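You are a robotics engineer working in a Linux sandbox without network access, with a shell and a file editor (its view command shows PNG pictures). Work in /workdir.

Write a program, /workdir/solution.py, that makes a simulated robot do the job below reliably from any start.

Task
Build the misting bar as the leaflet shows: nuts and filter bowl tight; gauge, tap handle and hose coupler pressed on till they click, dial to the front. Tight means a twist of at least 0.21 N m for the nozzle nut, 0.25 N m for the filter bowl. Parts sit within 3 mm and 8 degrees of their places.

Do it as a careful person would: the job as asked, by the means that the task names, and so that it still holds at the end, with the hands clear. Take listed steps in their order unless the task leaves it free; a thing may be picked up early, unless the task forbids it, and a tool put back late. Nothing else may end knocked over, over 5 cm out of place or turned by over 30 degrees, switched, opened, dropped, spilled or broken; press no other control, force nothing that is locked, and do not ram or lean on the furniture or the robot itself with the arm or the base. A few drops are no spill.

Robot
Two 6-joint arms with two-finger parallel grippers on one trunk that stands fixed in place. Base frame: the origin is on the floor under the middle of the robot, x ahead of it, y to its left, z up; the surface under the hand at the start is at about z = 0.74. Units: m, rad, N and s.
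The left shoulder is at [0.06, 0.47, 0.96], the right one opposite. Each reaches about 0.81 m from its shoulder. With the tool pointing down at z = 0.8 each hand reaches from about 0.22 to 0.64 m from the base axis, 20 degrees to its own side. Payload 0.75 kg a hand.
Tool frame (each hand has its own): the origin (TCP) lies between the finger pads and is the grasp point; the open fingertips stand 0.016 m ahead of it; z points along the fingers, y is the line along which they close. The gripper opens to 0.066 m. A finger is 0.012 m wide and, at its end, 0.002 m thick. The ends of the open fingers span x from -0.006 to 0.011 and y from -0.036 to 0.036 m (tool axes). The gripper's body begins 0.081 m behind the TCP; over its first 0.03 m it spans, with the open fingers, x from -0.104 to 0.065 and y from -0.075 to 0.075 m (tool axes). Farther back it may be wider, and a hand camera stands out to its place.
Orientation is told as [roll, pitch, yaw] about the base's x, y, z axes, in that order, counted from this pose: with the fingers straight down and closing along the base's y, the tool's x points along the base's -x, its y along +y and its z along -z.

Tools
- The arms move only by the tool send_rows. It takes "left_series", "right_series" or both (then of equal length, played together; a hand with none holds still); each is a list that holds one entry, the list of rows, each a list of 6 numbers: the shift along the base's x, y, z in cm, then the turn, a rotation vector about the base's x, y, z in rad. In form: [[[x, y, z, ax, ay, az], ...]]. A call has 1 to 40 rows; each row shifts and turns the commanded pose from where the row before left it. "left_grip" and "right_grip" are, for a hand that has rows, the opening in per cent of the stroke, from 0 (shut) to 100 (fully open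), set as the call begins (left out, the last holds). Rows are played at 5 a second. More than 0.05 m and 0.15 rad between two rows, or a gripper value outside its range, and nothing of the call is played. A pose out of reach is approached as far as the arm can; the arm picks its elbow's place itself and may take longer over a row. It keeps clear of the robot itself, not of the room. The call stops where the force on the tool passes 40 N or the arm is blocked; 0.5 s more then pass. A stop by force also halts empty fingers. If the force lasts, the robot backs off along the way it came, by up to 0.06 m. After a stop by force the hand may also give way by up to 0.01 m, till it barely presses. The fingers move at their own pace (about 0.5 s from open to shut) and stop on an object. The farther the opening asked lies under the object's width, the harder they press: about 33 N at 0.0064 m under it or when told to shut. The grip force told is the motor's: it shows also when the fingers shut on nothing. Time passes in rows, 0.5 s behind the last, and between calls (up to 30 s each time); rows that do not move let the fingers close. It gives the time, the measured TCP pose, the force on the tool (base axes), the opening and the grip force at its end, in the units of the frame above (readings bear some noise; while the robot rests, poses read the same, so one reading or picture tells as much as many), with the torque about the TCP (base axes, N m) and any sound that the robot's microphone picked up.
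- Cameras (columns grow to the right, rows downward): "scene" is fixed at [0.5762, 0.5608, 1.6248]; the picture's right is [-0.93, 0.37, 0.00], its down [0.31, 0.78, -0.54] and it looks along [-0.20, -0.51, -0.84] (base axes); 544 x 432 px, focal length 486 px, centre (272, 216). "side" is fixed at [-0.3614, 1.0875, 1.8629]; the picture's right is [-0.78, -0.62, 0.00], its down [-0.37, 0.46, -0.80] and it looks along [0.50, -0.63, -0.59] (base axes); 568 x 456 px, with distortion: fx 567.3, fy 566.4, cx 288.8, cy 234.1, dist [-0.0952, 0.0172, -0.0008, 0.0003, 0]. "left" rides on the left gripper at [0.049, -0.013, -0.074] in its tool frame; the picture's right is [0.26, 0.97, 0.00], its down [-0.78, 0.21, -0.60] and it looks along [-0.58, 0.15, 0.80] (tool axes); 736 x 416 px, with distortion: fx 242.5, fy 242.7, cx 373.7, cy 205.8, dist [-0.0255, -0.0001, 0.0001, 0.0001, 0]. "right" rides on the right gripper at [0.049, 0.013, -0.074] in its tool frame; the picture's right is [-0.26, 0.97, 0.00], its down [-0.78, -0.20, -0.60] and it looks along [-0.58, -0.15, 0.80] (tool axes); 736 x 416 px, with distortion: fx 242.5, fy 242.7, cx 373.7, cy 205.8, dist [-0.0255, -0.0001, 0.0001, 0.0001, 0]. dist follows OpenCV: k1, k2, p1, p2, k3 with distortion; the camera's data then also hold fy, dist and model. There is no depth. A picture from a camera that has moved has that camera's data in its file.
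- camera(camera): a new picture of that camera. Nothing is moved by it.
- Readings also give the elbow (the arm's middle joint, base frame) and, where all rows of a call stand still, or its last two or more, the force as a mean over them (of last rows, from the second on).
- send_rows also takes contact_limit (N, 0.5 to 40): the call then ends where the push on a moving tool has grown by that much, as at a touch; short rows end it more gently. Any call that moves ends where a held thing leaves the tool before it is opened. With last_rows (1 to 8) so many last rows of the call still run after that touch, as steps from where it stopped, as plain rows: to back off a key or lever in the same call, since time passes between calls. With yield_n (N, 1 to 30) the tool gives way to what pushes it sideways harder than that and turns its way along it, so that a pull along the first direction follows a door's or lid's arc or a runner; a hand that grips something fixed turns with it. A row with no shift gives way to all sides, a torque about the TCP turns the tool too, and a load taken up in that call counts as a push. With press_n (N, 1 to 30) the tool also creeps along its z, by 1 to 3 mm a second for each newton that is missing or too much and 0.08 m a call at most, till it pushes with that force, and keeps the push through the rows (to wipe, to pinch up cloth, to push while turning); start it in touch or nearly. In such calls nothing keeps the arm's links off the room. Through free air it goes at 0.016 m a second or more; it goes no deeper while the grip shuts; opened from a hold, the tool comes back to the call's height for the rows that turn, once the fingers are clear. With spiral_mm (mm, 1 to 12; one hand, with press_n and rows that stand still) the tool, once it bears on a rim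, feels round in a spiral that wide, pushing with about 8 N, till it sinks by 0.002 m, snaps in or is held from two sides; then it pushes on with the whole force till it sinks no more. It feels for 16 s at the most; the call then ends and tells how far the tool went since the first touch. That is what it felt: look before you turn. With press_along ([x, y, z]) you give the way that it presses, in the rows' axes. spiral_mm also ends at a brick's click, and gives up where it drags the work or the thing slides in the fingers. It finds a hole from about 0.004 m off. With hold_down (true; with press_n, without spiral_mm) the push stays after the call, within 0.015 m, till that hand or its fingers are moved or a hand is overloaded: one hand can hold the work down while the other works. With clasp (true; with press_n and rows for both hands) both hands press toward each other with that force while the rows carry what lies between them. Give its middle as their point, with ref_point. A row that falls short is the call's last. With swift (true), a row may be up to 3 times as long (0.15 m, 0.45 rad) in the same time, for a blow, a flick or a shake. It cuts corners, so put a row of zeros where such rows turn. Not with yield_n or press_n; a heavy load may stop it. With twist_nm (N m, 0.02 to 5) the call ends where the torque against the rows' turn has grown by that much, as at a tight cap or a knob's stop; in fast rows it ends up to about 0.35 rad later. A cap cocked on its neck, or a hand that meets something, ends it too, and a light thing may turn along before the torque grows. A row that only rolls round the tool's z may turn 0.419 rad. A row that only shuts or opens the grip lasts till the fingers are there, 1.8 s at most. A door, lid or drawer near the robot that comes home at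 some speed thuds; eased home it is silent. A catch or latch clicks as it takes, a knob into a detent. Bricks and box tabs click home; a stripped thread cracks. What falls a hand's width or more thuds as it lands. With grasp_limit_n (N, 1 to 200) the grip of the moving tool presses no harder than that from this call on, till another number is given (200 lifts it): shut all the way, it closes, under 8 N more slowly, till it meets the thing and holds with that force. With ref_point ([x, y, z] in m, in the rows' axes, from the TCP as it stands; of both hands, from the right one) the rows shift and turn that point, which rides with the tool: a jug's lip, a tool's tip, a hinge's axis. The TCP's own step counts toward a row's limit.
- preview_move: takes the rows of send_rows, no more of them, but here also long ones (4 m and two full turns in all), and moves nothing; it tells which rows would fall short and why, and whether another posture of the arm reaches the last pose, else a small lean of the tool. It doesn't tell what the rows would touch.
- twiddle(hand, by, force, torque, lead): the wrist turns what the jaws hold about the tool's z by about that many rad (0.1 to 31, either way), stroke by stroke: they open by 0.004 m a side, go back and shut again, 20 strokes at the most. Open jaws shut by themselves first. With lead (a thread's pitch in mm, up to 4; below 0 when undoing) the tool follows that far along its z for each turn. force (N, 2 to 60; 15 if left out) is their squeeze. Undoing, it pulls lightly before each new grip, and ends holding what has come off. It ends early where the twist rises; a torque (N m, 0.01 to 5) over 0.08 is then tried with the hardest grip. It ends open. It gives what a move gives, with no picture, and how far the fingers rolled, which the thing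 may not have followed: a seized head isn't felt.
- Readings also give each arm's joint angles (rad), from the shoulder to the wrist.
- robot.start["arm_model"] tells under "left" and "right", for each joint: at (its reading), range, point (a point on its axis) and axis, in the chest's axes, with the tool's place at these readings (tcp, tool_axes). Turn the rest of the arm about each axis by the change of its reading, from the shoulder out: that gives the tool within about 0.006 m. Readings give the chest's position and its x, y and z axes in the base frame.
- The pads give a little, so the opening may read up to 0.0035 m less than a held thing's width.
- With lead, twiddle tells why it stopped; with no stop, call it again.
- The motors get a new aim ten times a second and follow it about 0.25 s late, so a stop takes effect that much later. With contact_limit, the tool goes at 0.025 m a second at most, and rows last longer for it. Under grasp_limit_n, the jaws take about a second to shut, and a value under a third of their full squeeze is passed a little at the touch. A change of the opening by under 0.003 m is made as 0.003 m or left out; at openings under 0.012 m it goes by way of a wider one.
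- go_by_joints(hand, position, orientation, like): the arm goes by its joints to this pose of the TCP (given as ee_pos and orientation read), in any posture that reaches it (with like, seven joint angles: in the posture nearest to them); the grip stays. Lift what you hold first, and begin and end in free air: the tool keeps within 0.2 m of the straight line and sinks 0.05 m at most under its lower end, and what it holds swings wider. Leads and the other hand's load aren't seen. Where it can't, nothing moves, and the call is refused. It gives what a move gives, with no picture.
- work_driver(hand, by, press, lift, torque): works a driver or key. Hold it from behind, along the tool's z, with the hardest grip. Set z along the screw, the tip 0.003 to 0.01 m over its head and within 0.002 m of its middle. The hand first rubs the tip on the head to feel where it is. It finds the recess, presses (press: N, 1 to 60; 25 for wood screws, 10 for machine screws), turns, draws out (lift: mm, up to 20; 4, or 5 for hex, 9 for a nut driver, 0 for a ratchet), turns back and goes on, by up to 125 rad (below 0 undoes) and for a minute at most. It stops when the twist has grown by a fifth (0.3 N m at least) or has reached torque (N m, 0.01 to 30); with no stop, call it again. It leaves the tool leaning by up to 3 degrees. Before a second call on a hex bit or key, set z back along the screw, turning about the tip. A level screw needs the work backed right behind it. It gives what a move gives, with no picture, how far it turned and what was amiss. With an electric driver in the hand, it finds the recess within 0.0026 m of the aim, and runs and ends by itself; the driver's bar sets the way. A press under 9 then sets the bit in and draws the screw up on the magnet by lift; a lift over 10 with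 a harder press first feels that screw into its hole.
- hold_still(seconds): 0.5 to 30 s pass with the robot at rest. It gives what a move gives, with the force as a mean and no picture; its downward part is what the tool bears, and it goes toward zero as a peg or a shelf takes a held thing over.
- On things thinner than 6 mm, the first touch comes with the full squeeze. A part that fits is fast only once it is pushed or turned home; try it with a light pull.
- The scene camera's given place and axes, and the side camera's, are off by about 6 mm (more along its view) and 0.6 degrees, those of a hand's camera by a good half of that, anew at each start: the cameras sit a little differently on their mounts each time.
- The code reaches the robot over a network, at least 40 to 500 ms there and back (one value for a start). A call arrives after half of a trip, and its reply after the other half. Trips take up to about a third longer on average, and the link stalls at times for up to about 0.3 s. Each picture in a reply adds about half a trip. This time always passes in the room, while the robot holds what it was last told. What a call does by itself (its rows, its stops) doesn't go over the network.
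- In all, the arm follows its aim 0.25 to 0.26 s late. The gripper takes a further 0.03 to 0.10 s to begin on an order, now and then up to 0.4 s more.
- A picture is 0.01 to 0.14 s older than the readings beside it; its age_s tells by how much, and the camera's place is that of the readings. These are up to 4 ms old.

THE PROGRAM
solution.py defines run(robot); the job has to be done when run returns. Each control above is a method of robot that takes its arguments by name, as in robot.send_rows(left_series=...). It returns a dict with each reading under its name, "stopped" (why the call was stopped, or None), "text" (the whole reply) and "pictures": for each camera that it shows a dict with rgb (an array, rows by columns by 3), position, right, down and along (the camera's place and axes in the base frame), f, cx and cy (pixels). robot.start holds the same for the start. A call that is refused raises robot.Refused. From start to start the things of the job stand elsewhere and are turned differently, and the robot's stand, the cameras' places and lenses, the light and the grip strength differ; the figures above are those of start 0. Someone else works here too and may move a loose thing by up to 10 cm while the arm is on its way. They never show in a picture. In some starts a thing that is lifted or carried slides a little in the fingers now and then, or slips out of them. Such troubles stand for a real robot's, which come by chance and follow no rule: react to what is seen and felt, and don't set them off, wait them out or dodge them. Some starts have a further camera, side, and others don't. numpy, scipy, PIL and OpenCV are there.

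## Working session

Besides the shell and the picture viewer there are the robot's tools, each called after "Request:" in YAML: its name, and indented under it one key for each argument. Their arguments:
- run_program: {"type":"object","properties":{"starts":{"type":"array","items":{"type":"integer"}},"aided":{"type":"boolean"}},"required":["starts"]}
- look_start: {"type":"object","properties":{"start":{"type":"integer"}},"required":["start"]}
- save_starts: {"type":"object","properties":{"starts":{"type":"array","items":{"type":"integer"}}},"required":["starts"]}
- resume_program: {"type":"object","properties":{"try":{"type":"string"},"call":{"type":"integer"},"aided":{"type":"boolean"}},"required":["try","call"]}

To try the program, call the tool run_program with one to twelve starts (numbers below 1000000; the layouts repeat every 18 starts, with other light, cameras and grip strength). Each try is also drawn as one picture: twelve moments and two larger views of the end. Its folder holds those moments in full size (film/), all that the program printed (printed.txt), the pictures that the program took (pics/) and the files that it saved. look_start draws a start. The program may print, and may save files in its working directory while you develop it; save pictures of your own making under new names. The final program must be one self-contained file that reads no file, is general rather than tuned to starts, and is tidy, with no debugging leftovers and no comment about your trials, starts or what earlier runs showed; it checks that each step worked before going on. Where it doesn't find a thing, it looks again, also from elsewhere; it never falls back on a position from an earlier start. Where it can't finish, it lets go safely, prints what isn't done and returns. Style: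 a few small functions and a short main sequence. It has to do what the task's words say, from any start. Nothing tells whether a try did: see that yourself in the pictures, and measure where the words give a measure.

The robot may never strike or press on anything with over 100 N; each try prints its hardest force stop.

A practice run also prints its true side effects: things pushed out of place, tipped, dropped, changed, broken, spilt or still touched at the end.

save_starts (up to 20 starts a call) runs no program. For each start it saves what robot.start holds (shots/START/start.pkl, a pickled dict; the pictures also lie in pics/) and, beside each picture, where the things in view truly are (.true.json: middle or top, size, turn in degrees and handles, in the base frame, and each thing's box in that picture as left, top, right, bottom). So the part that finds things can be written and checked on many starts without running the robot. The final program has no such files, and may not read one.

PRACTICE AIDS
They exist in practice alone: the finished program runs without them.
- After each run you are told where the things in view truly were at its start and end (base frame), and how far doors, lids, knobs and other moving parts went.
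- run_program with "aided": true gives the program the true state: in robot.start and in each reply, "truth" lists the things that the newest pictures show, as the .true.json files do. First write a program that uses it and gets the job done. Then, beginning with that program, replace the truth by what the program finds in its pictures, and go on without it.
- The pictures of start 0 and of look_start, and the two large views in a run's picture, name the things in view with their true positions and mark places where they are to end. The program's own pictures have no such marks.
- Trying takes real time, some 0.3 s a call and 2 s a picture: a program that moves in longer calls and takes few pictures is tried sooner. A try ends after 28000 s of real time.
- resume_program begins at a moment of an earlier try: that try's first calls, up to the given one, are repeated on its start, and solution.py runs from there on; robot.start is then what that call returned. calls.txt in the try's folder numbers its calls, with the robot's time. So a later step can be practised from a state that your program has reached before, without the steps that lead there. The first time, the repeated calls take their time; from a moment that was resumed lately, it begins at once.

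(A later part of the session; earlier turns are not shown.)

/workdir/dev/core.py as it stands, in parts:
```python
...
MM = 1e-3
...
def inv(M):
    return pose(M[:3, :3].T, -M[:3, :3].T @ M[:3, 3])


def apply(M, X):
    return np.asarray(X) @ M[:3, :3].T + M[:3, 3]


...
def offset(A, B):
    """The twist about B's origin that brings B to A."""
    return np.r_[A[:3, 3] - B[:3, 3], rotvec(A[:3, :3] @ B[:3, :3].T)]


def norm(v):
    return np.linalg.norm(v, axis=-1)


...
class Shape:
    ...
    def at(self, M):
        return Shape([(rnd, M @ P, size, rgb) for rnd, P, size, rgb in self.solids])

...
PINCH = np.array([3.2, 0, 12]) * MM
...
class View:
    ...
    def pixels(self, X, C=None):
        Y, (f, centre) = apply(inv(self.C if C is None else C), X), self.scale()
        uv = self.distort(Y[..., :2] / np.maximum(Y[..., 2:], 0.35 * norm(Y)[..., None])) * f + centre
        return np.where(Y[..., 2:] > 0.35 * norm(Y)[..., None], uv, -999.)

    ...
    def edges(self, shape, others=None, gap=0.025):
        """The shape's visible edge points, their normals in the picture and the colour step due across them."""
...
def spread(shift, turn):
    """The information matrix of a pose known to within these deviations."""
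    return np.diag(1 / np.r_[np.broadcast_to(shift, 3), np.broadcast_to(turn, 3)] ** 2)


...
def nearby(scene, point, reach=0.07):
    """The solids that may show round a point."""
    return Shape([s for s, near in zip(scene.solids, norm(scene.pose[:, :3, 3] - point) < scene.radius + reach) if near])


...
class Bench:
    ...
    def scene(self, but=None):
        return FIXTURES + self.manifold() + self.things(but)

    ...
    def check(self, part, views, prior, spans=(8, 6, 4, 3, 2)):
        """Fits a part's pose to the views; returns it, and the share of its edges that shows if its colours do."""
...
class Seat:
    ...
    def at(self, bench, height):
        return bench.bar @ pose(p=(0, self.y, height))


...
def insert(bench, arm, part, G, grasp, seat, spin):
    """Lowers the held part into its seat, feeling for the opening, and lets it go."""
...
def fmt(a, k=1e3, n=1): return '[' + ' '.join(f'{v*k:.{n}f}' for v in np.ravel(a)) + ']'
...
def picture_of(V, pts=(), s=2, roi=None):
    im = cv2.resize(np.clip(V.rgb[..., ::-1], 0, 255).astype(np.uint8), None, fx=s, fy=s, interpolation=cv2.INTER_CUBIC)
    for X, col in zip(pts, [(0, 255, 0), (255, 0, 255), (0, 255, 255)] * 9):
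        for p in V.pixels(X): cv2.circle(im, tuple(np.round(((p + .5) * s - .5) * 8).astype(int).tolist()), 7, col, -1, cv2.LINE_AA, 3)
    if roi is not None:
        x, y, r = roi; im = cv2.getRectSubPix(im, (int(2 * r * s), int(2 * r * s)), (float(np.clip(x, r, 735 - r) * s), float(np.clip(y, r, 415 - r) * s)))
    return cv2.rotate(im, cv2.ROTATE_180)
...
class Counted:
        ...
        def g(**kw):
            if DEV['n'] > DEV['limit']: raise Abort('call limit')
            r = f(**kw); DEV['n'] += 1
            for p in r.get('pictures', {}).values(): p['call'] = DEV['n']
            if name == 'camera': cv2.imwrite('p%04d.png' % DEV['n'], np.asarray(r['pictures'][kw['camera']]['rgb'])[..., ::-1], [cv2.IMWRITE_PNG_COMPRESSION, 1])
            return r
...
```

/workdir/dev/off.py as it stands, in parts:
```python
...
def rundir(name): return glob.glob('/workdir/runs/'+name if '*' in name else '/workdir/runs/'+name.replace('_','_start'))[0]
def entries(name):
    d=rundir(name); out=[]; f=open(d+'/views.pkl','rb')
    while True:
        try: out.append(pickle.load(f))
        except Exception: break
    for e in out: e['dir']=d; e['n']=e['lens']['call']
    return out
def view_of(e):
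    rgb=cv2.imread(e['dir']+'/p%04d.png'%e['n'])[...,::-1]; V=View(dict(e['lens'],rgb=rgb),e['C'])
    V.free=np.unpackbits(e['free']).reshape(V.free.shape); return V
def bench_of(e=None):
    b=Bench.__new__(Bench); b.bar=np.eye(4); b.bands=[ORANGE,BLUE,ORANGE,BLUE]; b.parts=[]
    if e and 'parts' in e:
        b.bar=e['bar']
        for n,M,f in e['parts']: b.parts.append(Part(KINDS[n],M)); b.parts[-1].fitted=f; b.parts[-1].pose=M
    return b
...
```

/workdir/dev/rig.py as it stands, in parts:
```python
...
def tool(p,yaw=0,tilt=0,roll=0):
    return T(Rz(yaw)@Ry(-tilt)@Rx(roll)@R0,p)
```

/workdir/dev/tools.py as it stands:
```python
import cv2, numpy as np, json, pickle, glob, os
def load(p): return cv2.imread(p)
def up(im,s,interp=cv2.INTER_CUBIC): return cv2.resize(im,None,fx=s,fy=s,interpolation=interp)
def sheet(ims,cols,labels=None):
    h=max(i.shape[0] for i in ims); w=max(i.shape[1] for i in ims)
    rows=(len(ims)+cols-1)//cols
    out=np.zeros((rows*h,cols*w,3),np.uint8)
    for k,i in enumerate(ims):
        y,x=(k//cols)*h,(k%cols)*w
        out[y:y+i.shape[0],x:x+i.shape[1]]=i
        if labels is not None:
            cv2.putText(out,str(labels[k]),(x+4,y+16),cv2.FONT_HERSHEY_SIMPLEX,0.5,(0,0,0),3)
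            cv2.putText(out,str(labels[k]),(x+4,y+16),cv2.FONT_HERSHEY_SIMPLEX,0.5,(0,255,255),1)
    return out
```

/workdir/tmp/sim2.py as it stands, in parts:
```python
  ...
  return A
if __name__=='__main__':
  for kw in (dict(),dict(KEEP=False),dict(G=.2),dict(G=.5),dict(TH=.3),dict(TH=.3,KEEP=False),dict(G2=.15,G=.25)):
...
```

```bash
cd /workdir; cat src/i_job.py; cat dev/tail.py; cat mk.py
```

```text
# ---------------------------------------------------------------- handling parts

class Seat:
    """Where a part belongs on the manifold and what makes it fast. Heights are those of its foot (mm): where it
    can first touch, where it is let go, where it then rests and where it ends."""

    def __init__(self, kind, y, heights, fasten=None, play=1):
        self.kind, self.y, self.fasten, self.play, self.part = kind, y * MM, fasten, play, None
        self.mouth, self.release, self.rest, self.home = np.array(heights) * MM

    def at(self, bench, height):
        return bench.bar @ pose(p=(0, self.y, height))


def take(bench, arm, part, grasp):
    """Grips a part after two closer looks at it, and lifts it; returns the tool's pose on it."""
    kind, P = part.kind, part.pose @ grasp.G
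    turns = [0.03, 0.03, 0.15] if kind.symmetry or abs(part.pose[2, 2]) < 0.95 else [0.02, 0.02, 1e-3]
    bench.use(arm)
    arm.travel(shifted(P, -0.045 * P[:3, 2]), opening=grasp.opening)
    for back in 0.02, 0.008:
        M, shown = bench.check(part, [bench.look(arm)], spread([3 * MM, 3 * MM, 0.5 * MM], turns))
        if not shown or norm(apply(M, kind.middle) - part.middle) > 8 * MM:
            raise Setback(f'the {kind.name} is not where it was seen')
        part.pose = grounded(kind, M)
        P = part.pose @ grasp.G
        arm.settle(shifted(P, -back * P[:3, 2]), tries=3)
    arm.move(P, rest=1)
    arm.grip(0)
    if not max(grasp.width - 5 * MM, 1.5 * MM) < arm.width < grasp.width + 7 * MM:
        raise Setback(f'the {kind.name} was missed')
    arm.taken_at, G = arm.pose, inv(part.pose) @ arm.pose
    arm.move(shifted(arm.pose, UP * 0.012), arm.within_reach(shifted(arm.pose, UP * 0.035)))
    return G


def in_hand(bench, arm, part, G):
    """Looks at the held part; returns the tool's pose on it."""
    part.pose = arm.pose @ inv(G)
    view, axes = bench.look(arm), np.kron(np.eye(2), arm.pose[:3, :3])
    tool = view.C @ inv(arm.calibration.mount)
    part.pose = tool @ inv(G)
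    slid = axes @ spread([3 * MM, 0.7 * MM, 3 * MM], [0.02, 0.2, 0.03]) @ axes.T
    firm = axes @ spread([1.5 * MM, 0.7 * MM, 1.5 * MM], 0.012) @ axes.T
    fits = [bench.check(part, [view], firm), bench.check(part, [view], slid),
            bench.check(part, [view], slid, (16, 11, 7, 4, 3, 2))]
    M, shown = max(fits, key=lambda entry: entry[1] + 0.1 * (entry is fits[0]))
    if not shown:
        raise Setback(f'the {part.kind.name} does not show in the hand as it was taken')
    log('   in hand', fmt(offset(inv(inv(M) @ tool), inv(G))))  # DEV
    return inv(M) @ tool


def let_go(arm, part, G, opening):
    part.pose, arm.taken_at = arm.pose @ inv(G), None
    arm.grip(opening)
    arm.rise(max(0.03, part.middle[2] + part.kind.height / 2 - arm.pose[2, 3] + 0.025))


def set_down(bench, arm, part, G, grasp, M):
    """Stands or lays the held part on the mat or in its holder, to take it anew."""
    kind = part.kind
    depth = 0.016 if any(norm(M[:3, 3] - holder[:3, 3]) < MM for holder in kind.holders) else 0.005
    arm.travel(shifted(M @ G, UP * (depth + 0.012)))
    arm.settle(shifted(M @ G, UP * (depth + 0.008)), tries=2)
    G = in_hand(bench, arm, part, G)
    arm.settle(shifted(M @ G, UP * depth), 0.8 * MM)
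    if arm.sink(shifted(M @ G, UP * depth), depth) > 4 * MM:
        raise Setback(f'the {kind.name} does not get down')
    let_go(arm, part, G, grasp.opening)
    part.pose = settled(kind, part.pose)
    seen, shown = bench.check(part, [bench.look(arm)], spread([3 * MM, 3 * MM, 1 * MM], 0.04))
    if not shown or kind.turn_between(seen, settled(kind, M)) > 0.25:
        raise Setback(f'the {kind.name} did not stay as it was set down')
    part.pose = kind.levelled(grounded(kind, seen))


def insert(bench, arm, part, G, grasp, seat, spin):
    """Lowers the held part into its seat, feeling for the opening, and lets it go."""
    def over(height):
        return seat.at(bench, height) @ spin @ G

    arm.travel(over(seat.mouth + 0.012))
    for attempt in range(9):
        arm.settle(over(seat.mouth + 0.008), tries=2)
        G = in_hand(bench, arm, part, G)
        if arm.strain(over(seat.release)) == np.inf:
            raise Setback(f'the {part.kind.name} has turned in the hand')
        aside = rz(2.4 * attempt) @ [0.5 * MM * np.sqrt(max(attempt - 1, 0)), 0, 0]
        top = shifted(over(seat.mouth + 3 * MM), aside)
        arm.settle(top, 0.7 * MM)
        left = arm.sink(top, seat.mouth + 3 * MM - seat.release)
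        log('   sunk, left', fmt(left))  # DEV
        if left < 3 * MM:
            return let_go(arm, part, G, grasp.opening)
        arm.move(top)
    raise Setback(f'the {part.kind.name} does not go in')


def sighted(bench, seat, part, views, play):
    """Looks for a part about its seat and moves it there if it shows; tells whether it sits within the play."""
    kind, fits = part.kind, []
    prior = spread(np.array([0.7, 0.7, 4]) * MM * play, [0.04 * play, 0.04 * play, 0.15 if kind.symmetry else 1e-3])
    spun = min(kind.spins, key=lambda spin: norm(offset(bench.bar @ spin, part.pose)[3:]))
    last = part.pose
    for height in {seat.rest, seat.home}:
        part.pose = seat.at(bench, height) @ spun
        fits.append(bench.check(part, views, prior, (8 + 2 * play, 7, 4, 3, 2)))
    M, shown = max(fits, key=lambda entry: entry[1])
    due = seat.at(bench, np.clip(M[2, 3], seat.home, seat.rest)) @ spun
    d = offset(M, due)
    sits = shown and norm(d[:2]) < (1.8 + 0.7 * play) * MM and max(abs(d[2]) / (3 * MM), kind.turn_between(M, due) / 0.1) < play
    part.pose, part.fitted = M if shown else last, bool(sits)
    seat.part = part if sits else None
    log('   sighted', '%.2f' % shown, sits, fmt(d), 'z', fmt(M[2, 3]))  # DEV
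    return shown


def confirm(bench, seat, part, arm, play=1):
    """Makes sure that a part sits in its seat."""
    sighted(bench, seat, part, [bench.look(arm)], play)
    if not seat.part:
        raise Setback(f'the {part.kind.name} does not sit in its place')


def choose(bench, seat):
    """The loose part and the move that are cheapest, and whether that move ends at the seat."""
    kind, goal, options = seat.kind, seat.at(bench, seat.release), []
    for part in bench.loose(kind):
        obstacles = bench.scene(part) + BEHIND
        takes = usable(bench.arms, kind, part.pose, obstacles, True)
        options.append((part, obstacles, takes, cheapest(takes, usable(None, kind, goal, obstacles, False, takes))))
    part, _, _, move = min(options, key=lambda option: option[3][0])
    if move[0] < 8:
        return part, move, True
    return min((detour(bench, goal, *option) for option in options), key=lambda option: option[1][0])


def detour(bench, goal, part, obstacles, takes, direct):
    """The best first move by way of a resting place, unless the direct one is better."""
    kind, best = part.kind, (part, direct, True)
    puts = usable(bench.arms, kind, goal, obstacles, False)
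    for M in resting_places(kind, bench):
        first = cheapest(takes, usable(None, kind, M, obstacles, False, takes))
        if first[0] + 2 < best[1][0]:
            second = cheapest(usable(None, kind, settled(kind, M), obstacles, True, puts), puts)
            cost = first[0] + min(second[0], 30) + 2
            best = (part, (cost, *first[1:]), False) if cost < best[1][0] else best
    return best


def bring(bench, seat):
    """Brings a part to its seat, or sets it down so that it can be brought there."""
    if not bench.loose(seat.kind):
        bench.search(seat.kind, np.array([0, np.sign(seat.y), 0]))
    part, move, direct = choose(bench, seat)
    bench.in_doubt = part
    if move[0] == np.inf:
        raise Setback(f'the {part.kind.name} cannot be reached')
    cost, arm, grasp, part.pose, target = move
    log(part.kind.name, 'direct' if direct else 'detour', arm.hand, 'cost %.1f' % cost, 'lean %.0f' % np.degrees(angle(grasp.G[:3, 2], -UP)), 'w', fmt(grasp.width), show(part.pose), '->', show(target))  # DEV
    spin = inv(seat.at(bench, seat.release)) @ target
    grasp.price += 1
    G = take(bench, arm, part, grasp)
    for either in bench.arms:
        either.clicked = False
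    if direct:
        insert(bench, arm, part, G, grasp, seat, spin)
        confirm(bench, seat, part, arm, seat.play)
    else:
        set_down(bench, arm, part, G, grasp, target)
        bench.in_doubt = None
    grasp.price -= 1


# ---------------------------------------------------------------- making parts fast

def tighten(arm, poses, enough):
    """Turns on in small steps till the twist reads enough or the fingers slip; returns the greatest twist."""
    peak = 0
    for M in poses:
        arm.move(M, push=8, rest=2)
        peak = max(peak, arm.torque[2])
        if peak > enough:
            break
    return peak


def screw(bench, seat, tight):
    """Turns a nut or the bowl home in strokes, and on to more than the twist that counts as tight."""
    part, grasp, twist_read = seat.part, seat.kind.grasps[0], 0
    foot, on_seat, height = np.clip(part.pose[2, 3], seat.home, seat.rest), False, apply(grasp.G, PINCH)[2]
    centre = seat.at(bench, foot + height)[:3, 3]
    arm, lean, first, last = strokes(bench.arms, centre, grasp.opening, bench.scene(part) + BEHIND)
    log('screw', arm.hand, 'lean %.0f' % np.degrees(lean), 'yaws %.2f %.2f' % (first, last))  # DEV

    def at(yaw):
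        return pinching(seat.at(bench, foot + height)[:3, 3], lean, yaw)

    def arc(start, end, step=0.12):
        return [at(yaw) for yaw in np.linspace(start, end, int(abs(end - start) / step) + 2)[1:]]

    bench.use(arm)
    arm.travel(shifted(at(first), UP * 0.03), opening=grasp.opening)
    arm.settle(shifted(at(first), UP * 0.012), tries=2)
    for _ in range(int(26 / (first - last)) + 3):
        bench.look(arm)
        arm.settle(at(first), tries=4)
        arm.grip(0)
        arm.move(at(first), push=8)
        if on_seat:
            twist_read = tighten(arm, arc(first, max(last, first - 1.1), 0.08), 1.9 * tight + 0.3 * abs(lean))
        on_seat = not on_seat and not arm.attempt(*arc(first, last), push=8, twist_nm=0.14, rest=2)
        turn = (first - np.arctan2(-arm.pose[0, 1], arm.pose[1, 1]) + 0.3) % (2 * np.pi) - 0.3
        log('   turned %.2f' % turn, on_seat, '%.2f' % twist_read)  # DEV
        foot = max(foot - turn / np.pi * MM, seat.home)
        part.pose = seat.at(bench, foot)
        arm.grip(grasp.opening)
        if twist_read > tight + 0.06:
            break
        arm.move(at(first - turn), *arc(first - turn, first), rest=1)
        arm.trim()
    arm.rise(0.03)
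    confirm(bench, seat, part, arm)
    if twist_read <= tight + 0.06 or part.pose[2, 3] > seat.home + 2.5 * MM:
        raise Setback(f'the {part.kind.name} is not tight')


def tamp(bench, seat):
    """Pushes the ring down round the filter head with the open fingertips, on its high and its low side."""
    part, opening = seat.part, 45 * MM
    for _ in range(4):
        centre, slope = seat.at(bench, seat.home + 9 * MM)[:3, 3], part.pose[:2, 2]
        if part.pose[2, 3] < seat.home + 4 * MM and norm(slope) < 0.1:
            return
        poses = [pinching(centre, lean, yaw) for lean in LEANS[:5] for yaw in np.arange(24) * np.pi / 12]
        arm, P = handiest(bench.arms, [(20 * abs(P[1::-1, 1] * [1, -1] @ slope), P) for P in poses], opening, BEHIND)
        bench.use(arm)
        arm.travel(shifted(P, UP * 0.028), opening=opening)
        arm.settle(shifted(P, UP * 0.02), 0.7 * MM)
        arm.sink(shifted(P, UP * 0.02), 0.02)
        arm.move(P, push=10, rest=3)
        arm.move(shifted(P, UP * 0.015), shifted(P, UP * 0.045), rest=1)
        confirm(bench, seat, part, arm, seat.play)
    raise Setback('the ring is not down')


def press(bench, seat):
    """Pushes a part home with the shut fingertips till it clicks."""
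    part, poses = seat.part, []
    if any(arm.clicked for arm in bench.arms):
        return
    for lean in np.r_[LEANS[:6], -LEANS[1:6]]:
        corner = np.array([4.8 * np.clip(lean / 0.2, -1, 1), 0, 4]) * MM
        for yaw in np.arange(12) * np.pi / 6:
            P = pinching(seat.at(bench, seat.rest + part.kind.height)[:3, 3], lean, yaw)
            poses.append((abs(lean), shifted(P, -P[:3, :3] @ corner)))
    arm, P = handiest(bench.arms, poses, 0, bench.scene(part) + BEHIND)
    bench.use(arm)
    arm.travel(shifted(P, UP * 0.02))
    arm.grip(0)
    arm.settle(shifted(P, UP * 6 * MM))
    arm.sink(shifted(P, UP * 6 * MM), 6 * MM)
    for push in range(10, 50, 5):
        if arm.clicked or arm.force[2] > 33 or not arm.attempt(P, push=push, rest=3):
            break
    arm.move(shifted(P, UP * 0.004), shifted(P, UP * 0.02))
    arm.grip(0.04)
    confirm(bench, seat, part, arm)
    if not arm.clicked:
        raise Setback(f'the {part.kind.name} has not clicked')


# ---------------------------------------------------------------- the job

def free_hand(arm):
    """Puts what the hand still holds back where it was taken, and lifts the hand clear."""
    arm.move(rest=3)
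    if arm.taken_at is not None and arm.width > 1.5 * MM:
        arm.travel(shifted(arm.taken_at, UP * 0.035))
        arm.settle(shifted(arm.taken_at, UP * 0.02))
        arm.sink(shifted(arm.taken_at, UP * 0.02), 0.02)
    arm.taken_at = None
    arm.grip(arm.width + 0.012 * (arm.width > 1.5 * MM))
    arm.rise(0.045)


def recover(bench, seat):
    """Frees the hands after a setback and looks for the part that it concerned: in its seat, else round about."""
    part, place = bench.in_doubt, bench.in_doubt.middle
    for arm in bench.arms:
        if arm.taken_at is not None:
            place = arm.pose[:3, 3] if arm.width < 1.5 * MM or arm.reply['stopped'] else arm.taken_at[:3, 3]
        if not arm.parked:
            free_hand(arm)
    views = bench.inspect(place * [1, 1, 0])
    near_seat = seeing(views, seat.at(bench, seat.rest)[:3, 3])
    if not (near_seat and sighted(bench, seat, part, near_seat, seat.play)):
        seat.part = None
        bench.parts.remove(part)
        bench.spot([part.kind], views)
    bench.in_doubt = seat.part


def fit(bench, seat):
    """Gets a part into its seat and makes it fast; tells whether that came off."""
    for _ in range(12):
        try:
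            if bench.in_doubt:
                recover(bench, seat)
            if not seat.part:
                bring(bench, seat)
            if seat.part:
                if seat.fasten:
                    seat.fasten(bench, seat)
                bench.in_doubt = None
                return True
        except Setback as trouble:
            print(trouble)
            setback(trouble)  # DEV
    return False


def leaflet(bands):
    """The leaflet's steps in their order."""
    return ([Seat(STRAINER, y, (59.4, 40.5, 39.9, 39.9)) for y in OUTLET_Y]
            + [Seat(NOZZLES[band], y, (68.2, 62.6, 62.1, 62.1)) for y, band in zip(OUTLET_Y, bands)]
            + [Seat(NUT, y, (87.2, 55.5, 55.5, 50.8), partial(screw, tight=0.21)) for y in OUTLET_Y]
            + [Seat(RING, FILTER_Y, (64.5, 63.5, 56, 46), tamp, play=4),
               Seat(SCREEN, FILTER_Y, (59.2, 46.8, 46.3, 46.3)),
               Seat(BOWL, FILTER_Y, (99.5, 57.5, 57.5, 51.5), partial(screw, tight=0.25)),
               Seat(GAUGE, GAUGE_Y, (54.6, 44, 44, 42.1), press),
               Seat(HANDLE, TAP_Y, (57.1, 50.5, 50.5, 48.7), press),
               Seat(COUPLER, SPIGOT_Y, (62.4, 46, 46, 44.3), press)])


def prepare(robot):
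    """Calibrates both arms, reads the bands and finds the loose parts."""
    bench = Bench(robot)
    views = bench.survey(bench.arms[1]) + bench.survey(bench.arms[0])
    [dump('survey', v, share=v.share) for v in views]  # DEV
    bench.read_bands(views)
    for _ in range(2):
        bench.spot([STRAINER, *NOZZLES.values(), NUT, RING, SCREEN, BOWL, GAUGE, HANDLE, COUPLER], views)
    return bench


def finish(bench):
    for arm in bench.arms:
        if not arm.parked:
            free_hand(arm)
            arm.park()


def run(robot):
    bench = prepare(robot)
    steps = leaflet(bench.bands)
    while steps and fit(bench, steps[0]):
        steps.pop(0)
    finish(bench)
    print('Not done: ' + ', '.join(seat.kind.name for seat in steps) if steps else 'The misting bar is built.')


# ================================================================ DEV harness
import pickle, time, glob, traceback
np.set_printoptions(precision=4, suppress=True, linewidth=190)
DEV = dict(n=0, log=None, trace=None, pic=0, limit=1600, setbacks=0, t0=time.time(), cpu=0)
def fmt(a, k=1e3, n=1): return '[' + ' '.join(f'{v*k:.{n}f}' for v in np.ravel(a)) + ']'
def show(M): return fmt(M[:3, 3]) + ' tilt %.0f dir %.0f yaw %.0f' % (np.degrees(angle(M[:3, 2], UP)), np.degrees(np.arctan2(M[1, 2], M[0, 2])), np.degrees(np.arctan2(-M[0, 1], M[1, 1])))
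def tlog(*a):
    if DEV['trace'] is None: DEV['trace'] = open('trace.txt', 'w')
    print(DEV['n'], *a, file=DEV['trace'], flush=True)
def log(*a):
    if DEV['log'] is None: DEV['log'] = open('notes.txt', 'w')
    print(DEV['n'], *a, file=DEV['log'], flush=True); tlog('##', *a)
def trace(arm, rows, push):
    r = arm.reply; P = arm.calibration.true(arm.goal)
    extra = ' | '.join(l for l in r['text'].split('\n') if not l.startswith(('clock', 'left_', 'right_', 'chest', 'left joints', 'right joints', 'stops so far', 'taken')))
    tlog(arm.hand[0], rows, 'p%d' % push if push else '', 'e', fmt(arm.error(P)[:3]), fmt(arm.error(P)[3:], n=0), 'z %.1f' % (apply(arm.pose, PINCH)[2] * 1e3), 'w %.1f' % (arm.width * 1e3), 'F', fmt(arm.force, 1), 'T', fmt(arm.torque, 1, 2), extra[:200])
def note_look(bench, arm, view, share, met):
    dump('look', view, bar=bench.bar, parts=parts_of(bench), hand=arm.hand, read=arm.read, mount=arm.calibration.mount, width=arm.width)
    tlog('   look bar %.2f %d' % (share, met), fmt(bench.bar[:2, 3]), fmt(rotvec(bench.bar[:3, :3])[2]), 'cam %.2f' % view.share)
def picture_of(V, pts=(), s=2, roi=None):
    im = cv2.resize(np.clip(V.rgb[..., ::-1], 0, 255).astype(np.uint8), None, fx=s, fy=s, interpolation=cv2.INTER_CUBIC)
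    for X, col in zip(pts, [(0, 255, 0), (255, 0, 255), (0, 255, 255)] * 9):
        for p in V.pixels(X): cv2.circle(im, tuple(np.round(((p + .5) * s - .5) * 8).astype(int).tolist()), 7, col, -1, cv2.LINE_AA, 3)
    if roi is not None:
        x, y, r = roi; im = cv2.getRectSubPix(im, (int(2 * r * s), int(2 * r * s)), (float(np.clip(x, r, 735 - r) * s), float(np.clip(y, r, 415 - r) * s)))
    return cv2.rotate(im, cv2.ROTATE_180)
def note_fit(part, M, view, scene, share, gain, good):
    tlog('   fit', part.kind.name, 'share %.2f gain %.2f good %.2f' % (share, gain, good), fmt(offset(M, part.pose)[:3]), fmt(offset(M, part.pose)[3:], n=0))
    cv2.imwrite('v%04d.jpg' % DEV['n'], picture_of(view, [view.edges(part.kind.shape.at(M), scene, 0.02)[0]], 2, (*view.pixels(apply(M, part.kind.middle)), 100)))
class Abort(Exception): pass
def dump(kind, view, **more):
    if 'dump' not in DEV: DEV['dump'] = open('views.pkl', 'wb')
    pickle.dump(dict(what=kind, lens=view.lens, C=view.C, free=np.packbits(view.free), **more), DEV['dump']); DEV['dump'].flush()
def parts_of(bench): return [(p.kind.name, p.pose, p.fitted) for p in bench.parts]
def setback(trouble):
    log('SETBACK', trouble); DEV['setbacks'] += 1
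    if DEV['setbacks'] > SETBACKS: raise Abort('setbacks')
class Counted:
    def __init__(s, robot): s._r = robot; s.start = robot.start; s.Refused = robot.Refused
    def __getattr__(s, name):
        f = getattr(s._r, name)
        def g(**kw):
            if DEV['n'] > DEV['limit']: raise Abort('call limit')
            r = f(**kw); DEV['n'] += 1
            for p in r.get('pictures', {}).values(): p['call'] = DEV['n']
            if name == 'camera': cv2.imwrite('p%04d.png' % DEV['n'], np.asarray(r['pictures'][kw['camera']]['rgb'])[..., ::-1], [cv2.IMWRITE_PNG_COMPRESSION, 1])
            return r
        return g
KINDS = {k.name: k for k in (STRAINER, *NOZZLES.values(), NUT, RING, SCREEN, BOWL, GAUGE, HANDLE, COUPLER)}
def store(bench, k):
    pickle.dump(dict(k=k, n=DEV['n'], bar=bench.bar, bands=bench.bands, parts=[(p.kind.name, p.pose, p.fitted) for p in bench.parts],
                     arms=[({a: v for a, v in vars(arm).items() if a not in ('robot', 'reply', 'calibration')}, vars(arm.calibration)) for arm in bench.arms]), open('state_%02d.pkl' % k, 'wb'))
def restore(robot, file):
    d = pickle.load(open(file, 'rb')); bench = Bench(robot); bench.bar, bench.bands = d['bar'], d['bands']; DEV['n'] = d['n']; DEV['limit'] += d['n']
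    for name, M, fitted in d['parts']:
        bench.parts.append(Part(KINDS[name], M)); bench.parts[-1].fitted = fitted
    for arm, (a, c) in zip(bench.arms, d['arms']): vars(arm).update(a); vars(arm.calibration).update(c)
    return bench, d['k']
def run(robot):
    robot = Counted(robot)
    try:
        bench, k0 = restore(robot, RESUME) if RESUME else (prepare(robot), 0)
        log('bands', [NOZZLES[b].name for b in bench.bands], 'cpu %.0f' % time.process_time())
        ok = True
        for k, seat in enumerate(leaflet(bench.bands)):
            if k in STEPS and (k >= k0 or AGAIN):
                store(bench, k); log('== STEP', k, seat.kind.name, 'real %.0f cpu %.0f' % (time.time() - DEV['t0'], time.process_time()))
                if not fit(bench, seat):
                    log('FAILED', k); print('FAILED', k, seat.kind.name); ok = False
                    if not GO_ON: break
        store(bench, 18)
        finish(bench)
        log('END', ok, 'real %.0f cpu %.0f' % (time.time() - DEV['t0'], time.process_time()))
    except Abort as e:
        log('ABORT', e, 'real %.0f cpu %.0f' % (time.time() - DEV['t0'], time.process_time())); print('ABORT', e)
    except Exception:
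        log('CRASH', traceback.format_exc()); raise
"""mk.py final | mk.py dev [steps] [resume RUN K] [go]"""
import sys,glob,pickle,re
src=''.join(open(f).read() for f in sorted(glob.glob('/workdir/src/[a-z]_*.py')))
a=sys.argv[1:]
if a[0]=='final':
    out=''.join(l for l in src.splitlines(True) if not l.rstrip().endswith('# DEV'))
else:
    steps=eval(a[1]) if len(a)>1 and a[1][0] in '[(r' and a[1]!='resume' else range(18); res=None
    if 'resume' in a:
        i=a.index('resume'); res=glob.glob(f'/workdir/runs/{a[i+1]}*/state_{int(a[i+2]):02d}.pkl')[0]
        print('resume',res.split('/')[-2],'call',pickle.load(open(res,'rb'))['n'])
    out=src+open('/workdir/dev/tail.py').read()+f'\nSTEPS={list(steps)}\nRESUME={res!r}\nGO_ON={"go" in a}\nAGAIN={"again" in a}\nSETBACKS={([int(x[2:]) for x in a if x.startswith("s=")]+[3])[0]}\n'
open('/workdir/solution.py','w').write(out); compile(out,'solution.py','exec'); print(len(out.splitlines()),'lines')
```

```bash
cd /workdir; cat dev/off.py tmp/v.py tmp/w.py tmp/ed.py; ls runs | tail -12; df -h . | tail -1
```

```text
import os,sys,pickle,glob,time,json
exec(open('/workdir/dev/build.py').read())
import core
from core import *
from tools import sheet,up
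core.log=core.tlog=lambda *a:None
core.note_fit=lambda *a:None
def rundir(name): return glob.glob('/workdir/runs/'+name if '*' in name else '/workdir/runs/'+name.replace('_','_start'))[0]
def entries(name):
    d=rundir(name); out=[]; f=open(d+'/views.pkl','rb')
    while True:
        try: out.append(pickle.load(f))
        except Exception: break
    for e in out: e['dir']=d; e['n']=e['lens']['call']
    return out
def view_of(e):
    rgb=cv2.imread(e['dir']+'/p%04d.png'%e['n'])[...,::-1]; V=View(dict(e['lens'],rgb=rgb),e['C'])
    V.free=np.unpackbits(e['free']).reshape(V.free.shape); return V
def bench_of(e=None):
    b=Bench.__new__(Bench); b.bar=np.eye(4); b.bands=[ORANGE,BLUE,ORANGE,BLUE]; b.parts=[]
    if e and 'parts' in e:
        b.bar=e['bar']
        for n,M,f in e['parts']: b.parts.append(Part(KINDS[n],M)); b.parts[-1].fitted=f; b.parts[-1].pose=M
    return b
def truth(start):
    f=sorted(glob.glob(f'/workdir/shots/{start%18}/**/*scene*.true.json',recursive=True))[0]; T=json.load(open(f))['things']
    m=T[0]; B=pose(rz(np.radians(m['yaw']+90)),(m['centre'][0],m['centre'][1],0.748))
    return [(t['name'],apply(inv(B),t['centre']),t['tilt']) for t in T[1:]]
class Fake:
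    def __init__(s): s.start=pickle.load(open('/workdir/shots/4/start.pkl','rb'))
def restored(name,k):
    return restore(Fake(),rundir(name)+'/state_%02d.pkl'%k)[0]
import sys,glob; sys.path.insert(0,'/workdir/dev')
from tools import *
d=glob.glob('/workdir/runs/'+sys.argv[1]+'*')[0]; names=[int(n) for n in sys.argv[2].split(',')]; cols=int(sys.argv[3]) if len(sys.argv)>3 else 4; w=int(sys.argv[4]) if len(sys.argv)>4 else 300
fs=sorted(glob.glob(d+'/v*.jpg')); num=[int(f[-8:-4]) for f in fs]
k=[max(i for i,m in enumerate(num) if m<=n) for n in names]
cv2.imwrite('/workdir/tmp/a.png',sheet([cv2.resize(load(fs[i]),(w,w),interpolation=cv2.INTER_AREA) for i in k],cols,[num[i] for i in k]))
"""w.py RUN start:n,start:n,... [cols] [w]  overlays from several starts"""
import sys,glob; sys.path.insert(0,'/workdir/dev')
from tools import *
ims=[];names=[]
for t in sys.argv[2].split(','):
    s,n=t.split(':'); fs=sorted(glob.glob(f'/workdir/runs/{sys.argv[1]}_start{s}/v*.jpg')); f=[f for f in fs if int(f[-8:-4])<=int(n)][-1]
    w=int(sys.argv[4]) if len(sys.argv)>4 else 300
    ims.append(cv2.resize(load(f),(w,w),interpolation=cv2.INTER_AREA)); names.append(s+':'+f[-8:-4])
cv2.imwrite('/workdir/tmp/a.png',sheet(ims,int(sys.argv[3]) if len(sys.argv)>3 else 4,names))
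def sub(f, old, new, cnt=1):
    f='/workdir/src/'+f+'.py' if '/' not in f else f
    s=open(f).read(); assert s.count(old)>=1,(f,old); open(f,'w').write(s.replace(old,new) if cnt==0 else s.replace(old,new,cnt))
def cut(f, a, b, new):
    f='/workdir/src/'+f+'.py' if '/' not in f else f
    s=open(f).read(); i=s.index(a); j=s.index(b,i) if b else len(s); open(f,'w').write(s[:i]+new+s[j:])
024_start2
024_start4
024_start9
025_start0
025_start13
025_start15
025_start2
025_start4
025_start8
026_start15
026_start2
026_start4
/dev/vda        252G  3.4G   78G   5% /
```

```bash
cd /workdir; for s in 4 8 13 15; do echo "=== $s"; grep -e SETBACK runs/025_start$s/notes.txt; done; grep -h 'fit ' runs/025_start8/trace.txt | head -40
```

```text
=== 4
181 SETBACK the blue nozzle does not show in the hand as it was taken
216 SETBACK the left hand does not get to its place
314 SETBACK no orange nozzle is to be seen
348 SETBACK no orange nozzle is to be seen
382 SETBACK no orange nozzle is to be seen
416 SETBACK no orange nozzle is to be seen
450 SETBACK no orange nozzle is to be seen
=== 8
61 SETBACK the tip strainer does not show in the hand as it was taken
93 SETBACK the tip strainer does not show in the hand as it was taken
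124 SETBACK the tip strainer does not show in the hand as it was taken
153 SETBACK the tip strainer does not show in the hand as it was taken
185 SETBACK the tip strainer does not show in the hand as it was taken
218 SETBACK the tip strainer does not show in the hand as it was taken
280 SETBACK the tip strainer does not show in the hand as it was taken
=== 13
54 SETBACK the tip strainer is not where it was seen
257 SETBACK the orange nozzle was missed
297 SETBACK the blue nozzle does not show in the hand as it was taken
326 SETBACK the blue nozzle does not show in the hand as it was taken
702 SETBACK the nozzle nut does not sit in its place
=== 15
224 SETBACK the orange nozzle does not show in the hand as it was taken
461 SETBACK the left hand does not get to its place
612 SETBACK the left hand does not get to its place
734 SETBACK the nozzle nut does not go in
818 SETBACK the nozzle nut does not sit in its place
861 SETBACK the left hand does not get to its place
1031 SETBACK the nozzle nut does not go in
24    fit tip strainer share 0.60 gain 0.81 good 0.85 [0.1 0.1 0.0] [-0 -5 0]
28    fit tip strainer share 0.56 gain 0.80 good 0.86 [0.1 -0.1 0.0] [-2 -5 0]
37    fit tip strainer share 0.12 gain 0.31 good 0.37 [-0.4 -0.2 -0.2] [1 -0 0]
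37    fit tip strainer share 0.28 gain 0.31 good 0.37 [-0.9 -0.2 -2.4] [31 49 -0]
37    fit tip strainer share 0.29 gain 0.32 good 0.37 [-0.9 -0.2 -2.4] [32 51 -0]
50    fit tip strainer share 0.70 gain 0.79 good 0.86 [-0.0 -0.3 1.3] [6 -14 0]
52    fit tip strainer share 0.75 gain 0.81 good 0.85 [-0.0 0.2 0.0] [0 -7 0]
54    fit tip strainer share 0.73 gain 0.82 good 0.86 [0.2 -0.0 0.0] [0 -2 0]
61    fit tip strainer share 0.16 gain 0.33 good 0.42 [-0.5 0.2 -0.3] [1 -0 -0]
61    fit tip strainer share 0.13 gain 0.31 good 0.40 [-0.8 0.3 -0.7] [12 20 -0]
61    fit tip strainer share 0.11 gain 0.32 good 0.40 [0.2 -0.2 -0.5] [-20 -34 0]
80    fit tip strainer share 0.06 gain -0.74 good 0.04 [-0.0 -0.0 -0.2] [-1 0 -0]
82    fit tip strainer share 0.86 gain 0.83 good 0.83 [0.1 0.1 0.1] [2 -0 -0]
85    fit tip strainer share 0.72 gain 0.82 good 0.82 [0.3 0.1 0.0] [2 -8 0]
93    fit tip strainer share 0.18 gain 0.23 good 0.26 [-0.8 -0.0 -0.1] [1 -0 0]
93    fit tip strainer share 0.17 gain 0.21 good 0.26 [-1.2 0.5 -0.2] [13 19 0]
93    fit tip strainer share 0.21 gain 0.23 good 0.25 [-0.4 -0.4 -0.8] [3 -9 2]
110    fit tip strainer share 0.05 gain -0.69 good 0.04 [-0.0 -0.0 -0.4] [-1 1 0]
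112    fit tip strainer share 0.36 gain 0.80 good 0.89 [-0.0 0.3 -0.0] [-4 1 -0]
115    fit tip strainer share 0.32 gain 0.80 good 0.90 [-0.3 0.1 0.0] [-1 1 0]
124    fit tip strainer share 0.13 gain 0.45 good 0.60 [0.0 -0.2 -0.4] [-0 0 -0]
124    fit tip strainer share 0.13 gain 0.46 good 0.60 [0.4 -0.3 -1.0] [0 1 0]
124    fit tip strainer share 0.12 gain 0.46 good 0.60 [0.4 -0.3 -1.0] [-0 1 0]
140    fit tip strainer share 0.16 gain -0.74 good 0.04 [0.1 -0.1 3.2] [-1 4 -0]
142    fit tip strainer share 0.83 gain 0.71 good 0.72 [0.4 0.1 0.1] [2 2 -0]
145    fit tip strainer share 0.81 gain 0.71 good 0.72 [-0.0 0.1 0.1] [1 0 0]
153    fit tip strainer share 0.11 gain 0.42 good 0.55 [-0.1 -0.4 -0.2] [0 -0 -0]
153    fit tip strainer share 0.14 gain 0.47 good 0.58 [-0.3 0.1 -1.4] [24 -4 2]
153    fit tip strainer share 0.13 gain 0.47 good 0.59 [-0.3 0.4 -1.5] [35 -4 1]
173    fit tip strainer share 0.05 gain -0.68 good 0.04 [-0.0 -0.0 -0.6] [-1 0 -0]
175    fit tip strainer share 0.72 gain 0.82 good 0.86 [-0.1 -0.2 0.1] [-1 -3 0]
177    fit tip strainer share 0.73 gain 0.84 good 0.87 [0.4 -0.0 0.2] [-2 -4 0]
185    fit tip strainer share 0.24 gain 0.30 good 0.35 [-1.1 -0.3 -0.4] [2 2 -0]
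185    fit tip strainer share 0.46 gain 0.28 good 0.33 [-0.6 -0.6 -2.8] [25 24 -1]
185    fit tip strainer share 0.51 gain 0.28 good 0.32 [-0.5 -0.7 -3.1] [29 23 -1]
204    fit tip strainer share 0.05 gain -0.74 good 0.04 [-0.0 -0.0 -0.3] [-1 1 0]
206    fit tip strainer share 0.92 gain 0.85 good 0.86 [0.3 0.1 0.0] [2 -3 0]
208    fit tip strainer share 0.77 gain 0.84 good 0.84 [0.2 0.2 0.0] [4 -6 0]
218    fit tip strainer share 0.12 gain 0.31 good 0.35 [0.4 -0.5 -0.2] [1 0 -0]
218    fit tip strainer share 0.28 gain 0.30 good 0.31 [0.0 -0.8 -2.1] [18 20 1]
```

```bash
cd /workdir; python tmp/w.py 025 4:181,8:37,8:61,8:93,8:124,8:185,13:297,15:224 4 400
```

```text
(no output)
```

View /workdir/tmp/a.png

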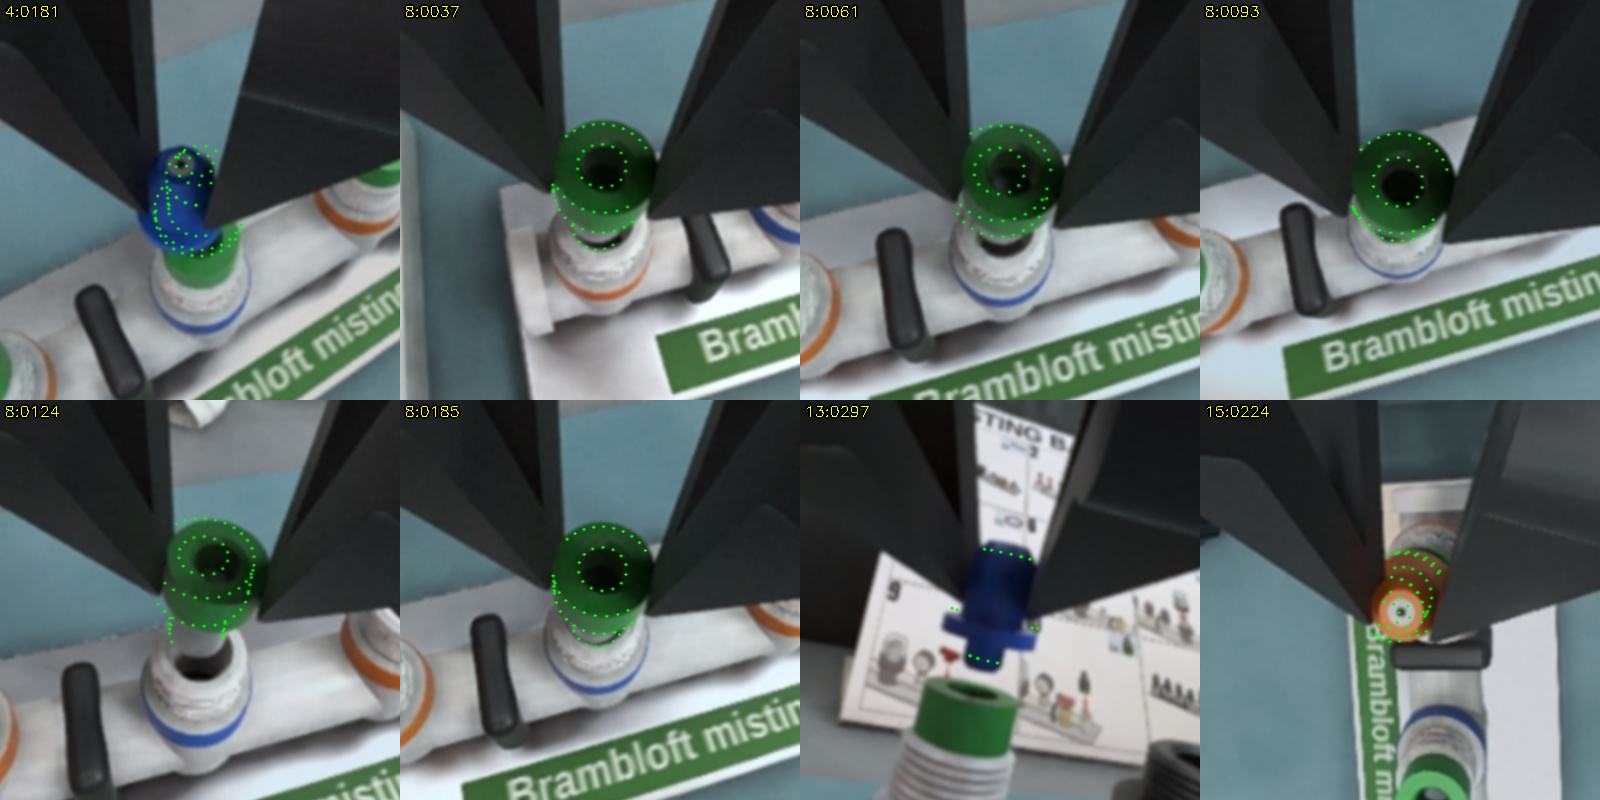

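```bash
cd /workdir; cat dev/build.py; cat > tmp/ih.py <<'E'
import sys; sys.path.insert(0,'/workdir/dev')
from off import *
import re
def cases(name):
    E={e['n']:e for e in entries(name) if e['what']=='look'}; out=[]
    for l in open(rundir(name)+'/notes.txt'):
        if 'in hand' in l or 'show in the hand' in l:
            n=int(l.split()[0])
            if n in E: out.append((E[n],'SETBACK' in l))
    return out
if __name__=='__main__':
  rows=[]; ims=[]; names=[]
  for name in sys.argv[1].split(','):
    for e,bad in cases(name):
        V=view_of(e); b=bench_of(e); tool=V.C@inv(e['mount']); 
        part=min(b.parts,key=lambda p:norm(p.middle-apply(tool,PINCH)))
        axes=np.kron(np.eye(2),tool[:3,:3])
        slid = axes @ spread([3 * MM, 0.7 * MM, 3 * MM], [0.02, 0.2, 0.03]) @ axes.T
        firm = axes @ spread([1.5 * MM, 0.7 * MM, 1.5 * MM], 0.012) @ axes.T
        got=[]; core.note_fit=lambda part,M,view,scene,share,gain,good: got.append((share,gain,good))
        fits=[b.check(part,[V],firm),b.check(part,[V],slid),b.check(part,[V],slid,(16,11,7,4,3,2))]
        k=max(range(3),key=lambda i:fits[i][1]+0.1*(i==0)); M=fits[k][0]
        d=offset(inv(tool)@M,inv(tool)@part.pose)
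        print(name,e['n'],'BAD' if bad else '   ',part.kind.name[:13].ljust(13),k,'shown %.2f'%fits[k][1],' '.join('%.2f'%g[0] for g in got),'gain %.2f good %.2f'%got[k][1:],fmt(d[:3]),fmt(d[3:],n=0),flush=True)
        if fits[k][1]<float(sys.argv[2]) or bad:
            sc=nearby(b.scene(part),part.middle)
            ims.append(cv2.resize(picture_of(V,[V.edges(part.kind.shape.at(M),sc,0.02)[0]],2,(*V.pixels(apply(M,part.kind.middle)),80)),(260,260))); names.append('%s:%d %.2f'%(name[4:],e['n'],fits[k][1]))
  if ims: cv2.imwrite('/workdir/tmp/a.png',sheet(ims[:30],6,names[:30]))
E
(python tmp/ih.py 025_0,025_2,025_4 0 > tmp/ih_old1.txt &  python tmp/ih.py 025_8,025_13,025_15 0 > tmp/ih_old2.txt; wait); cat tmp/ih_old?.txt | awk '{for(i=1;i<=NF;i++) if($i=="shown") print $(i+1)}' | sort -n | awk '{a[NR]=$1} END{print NR, a[1],a[int(NR*.1)],a[int(NR*.25)],a[int(NR*.5)],a[int(NR*.75)]}'
```

```text
import glob
src=''.join(open(f).read() for f in sorted(glob.glob('/workdir/src/[a-z]_*.py')))
open('/workdir/dev/core.py','w').write(src+open('/workdir/dev/tail.py').read())
145 0.00 0.27 0.48 0.62 0.81
```

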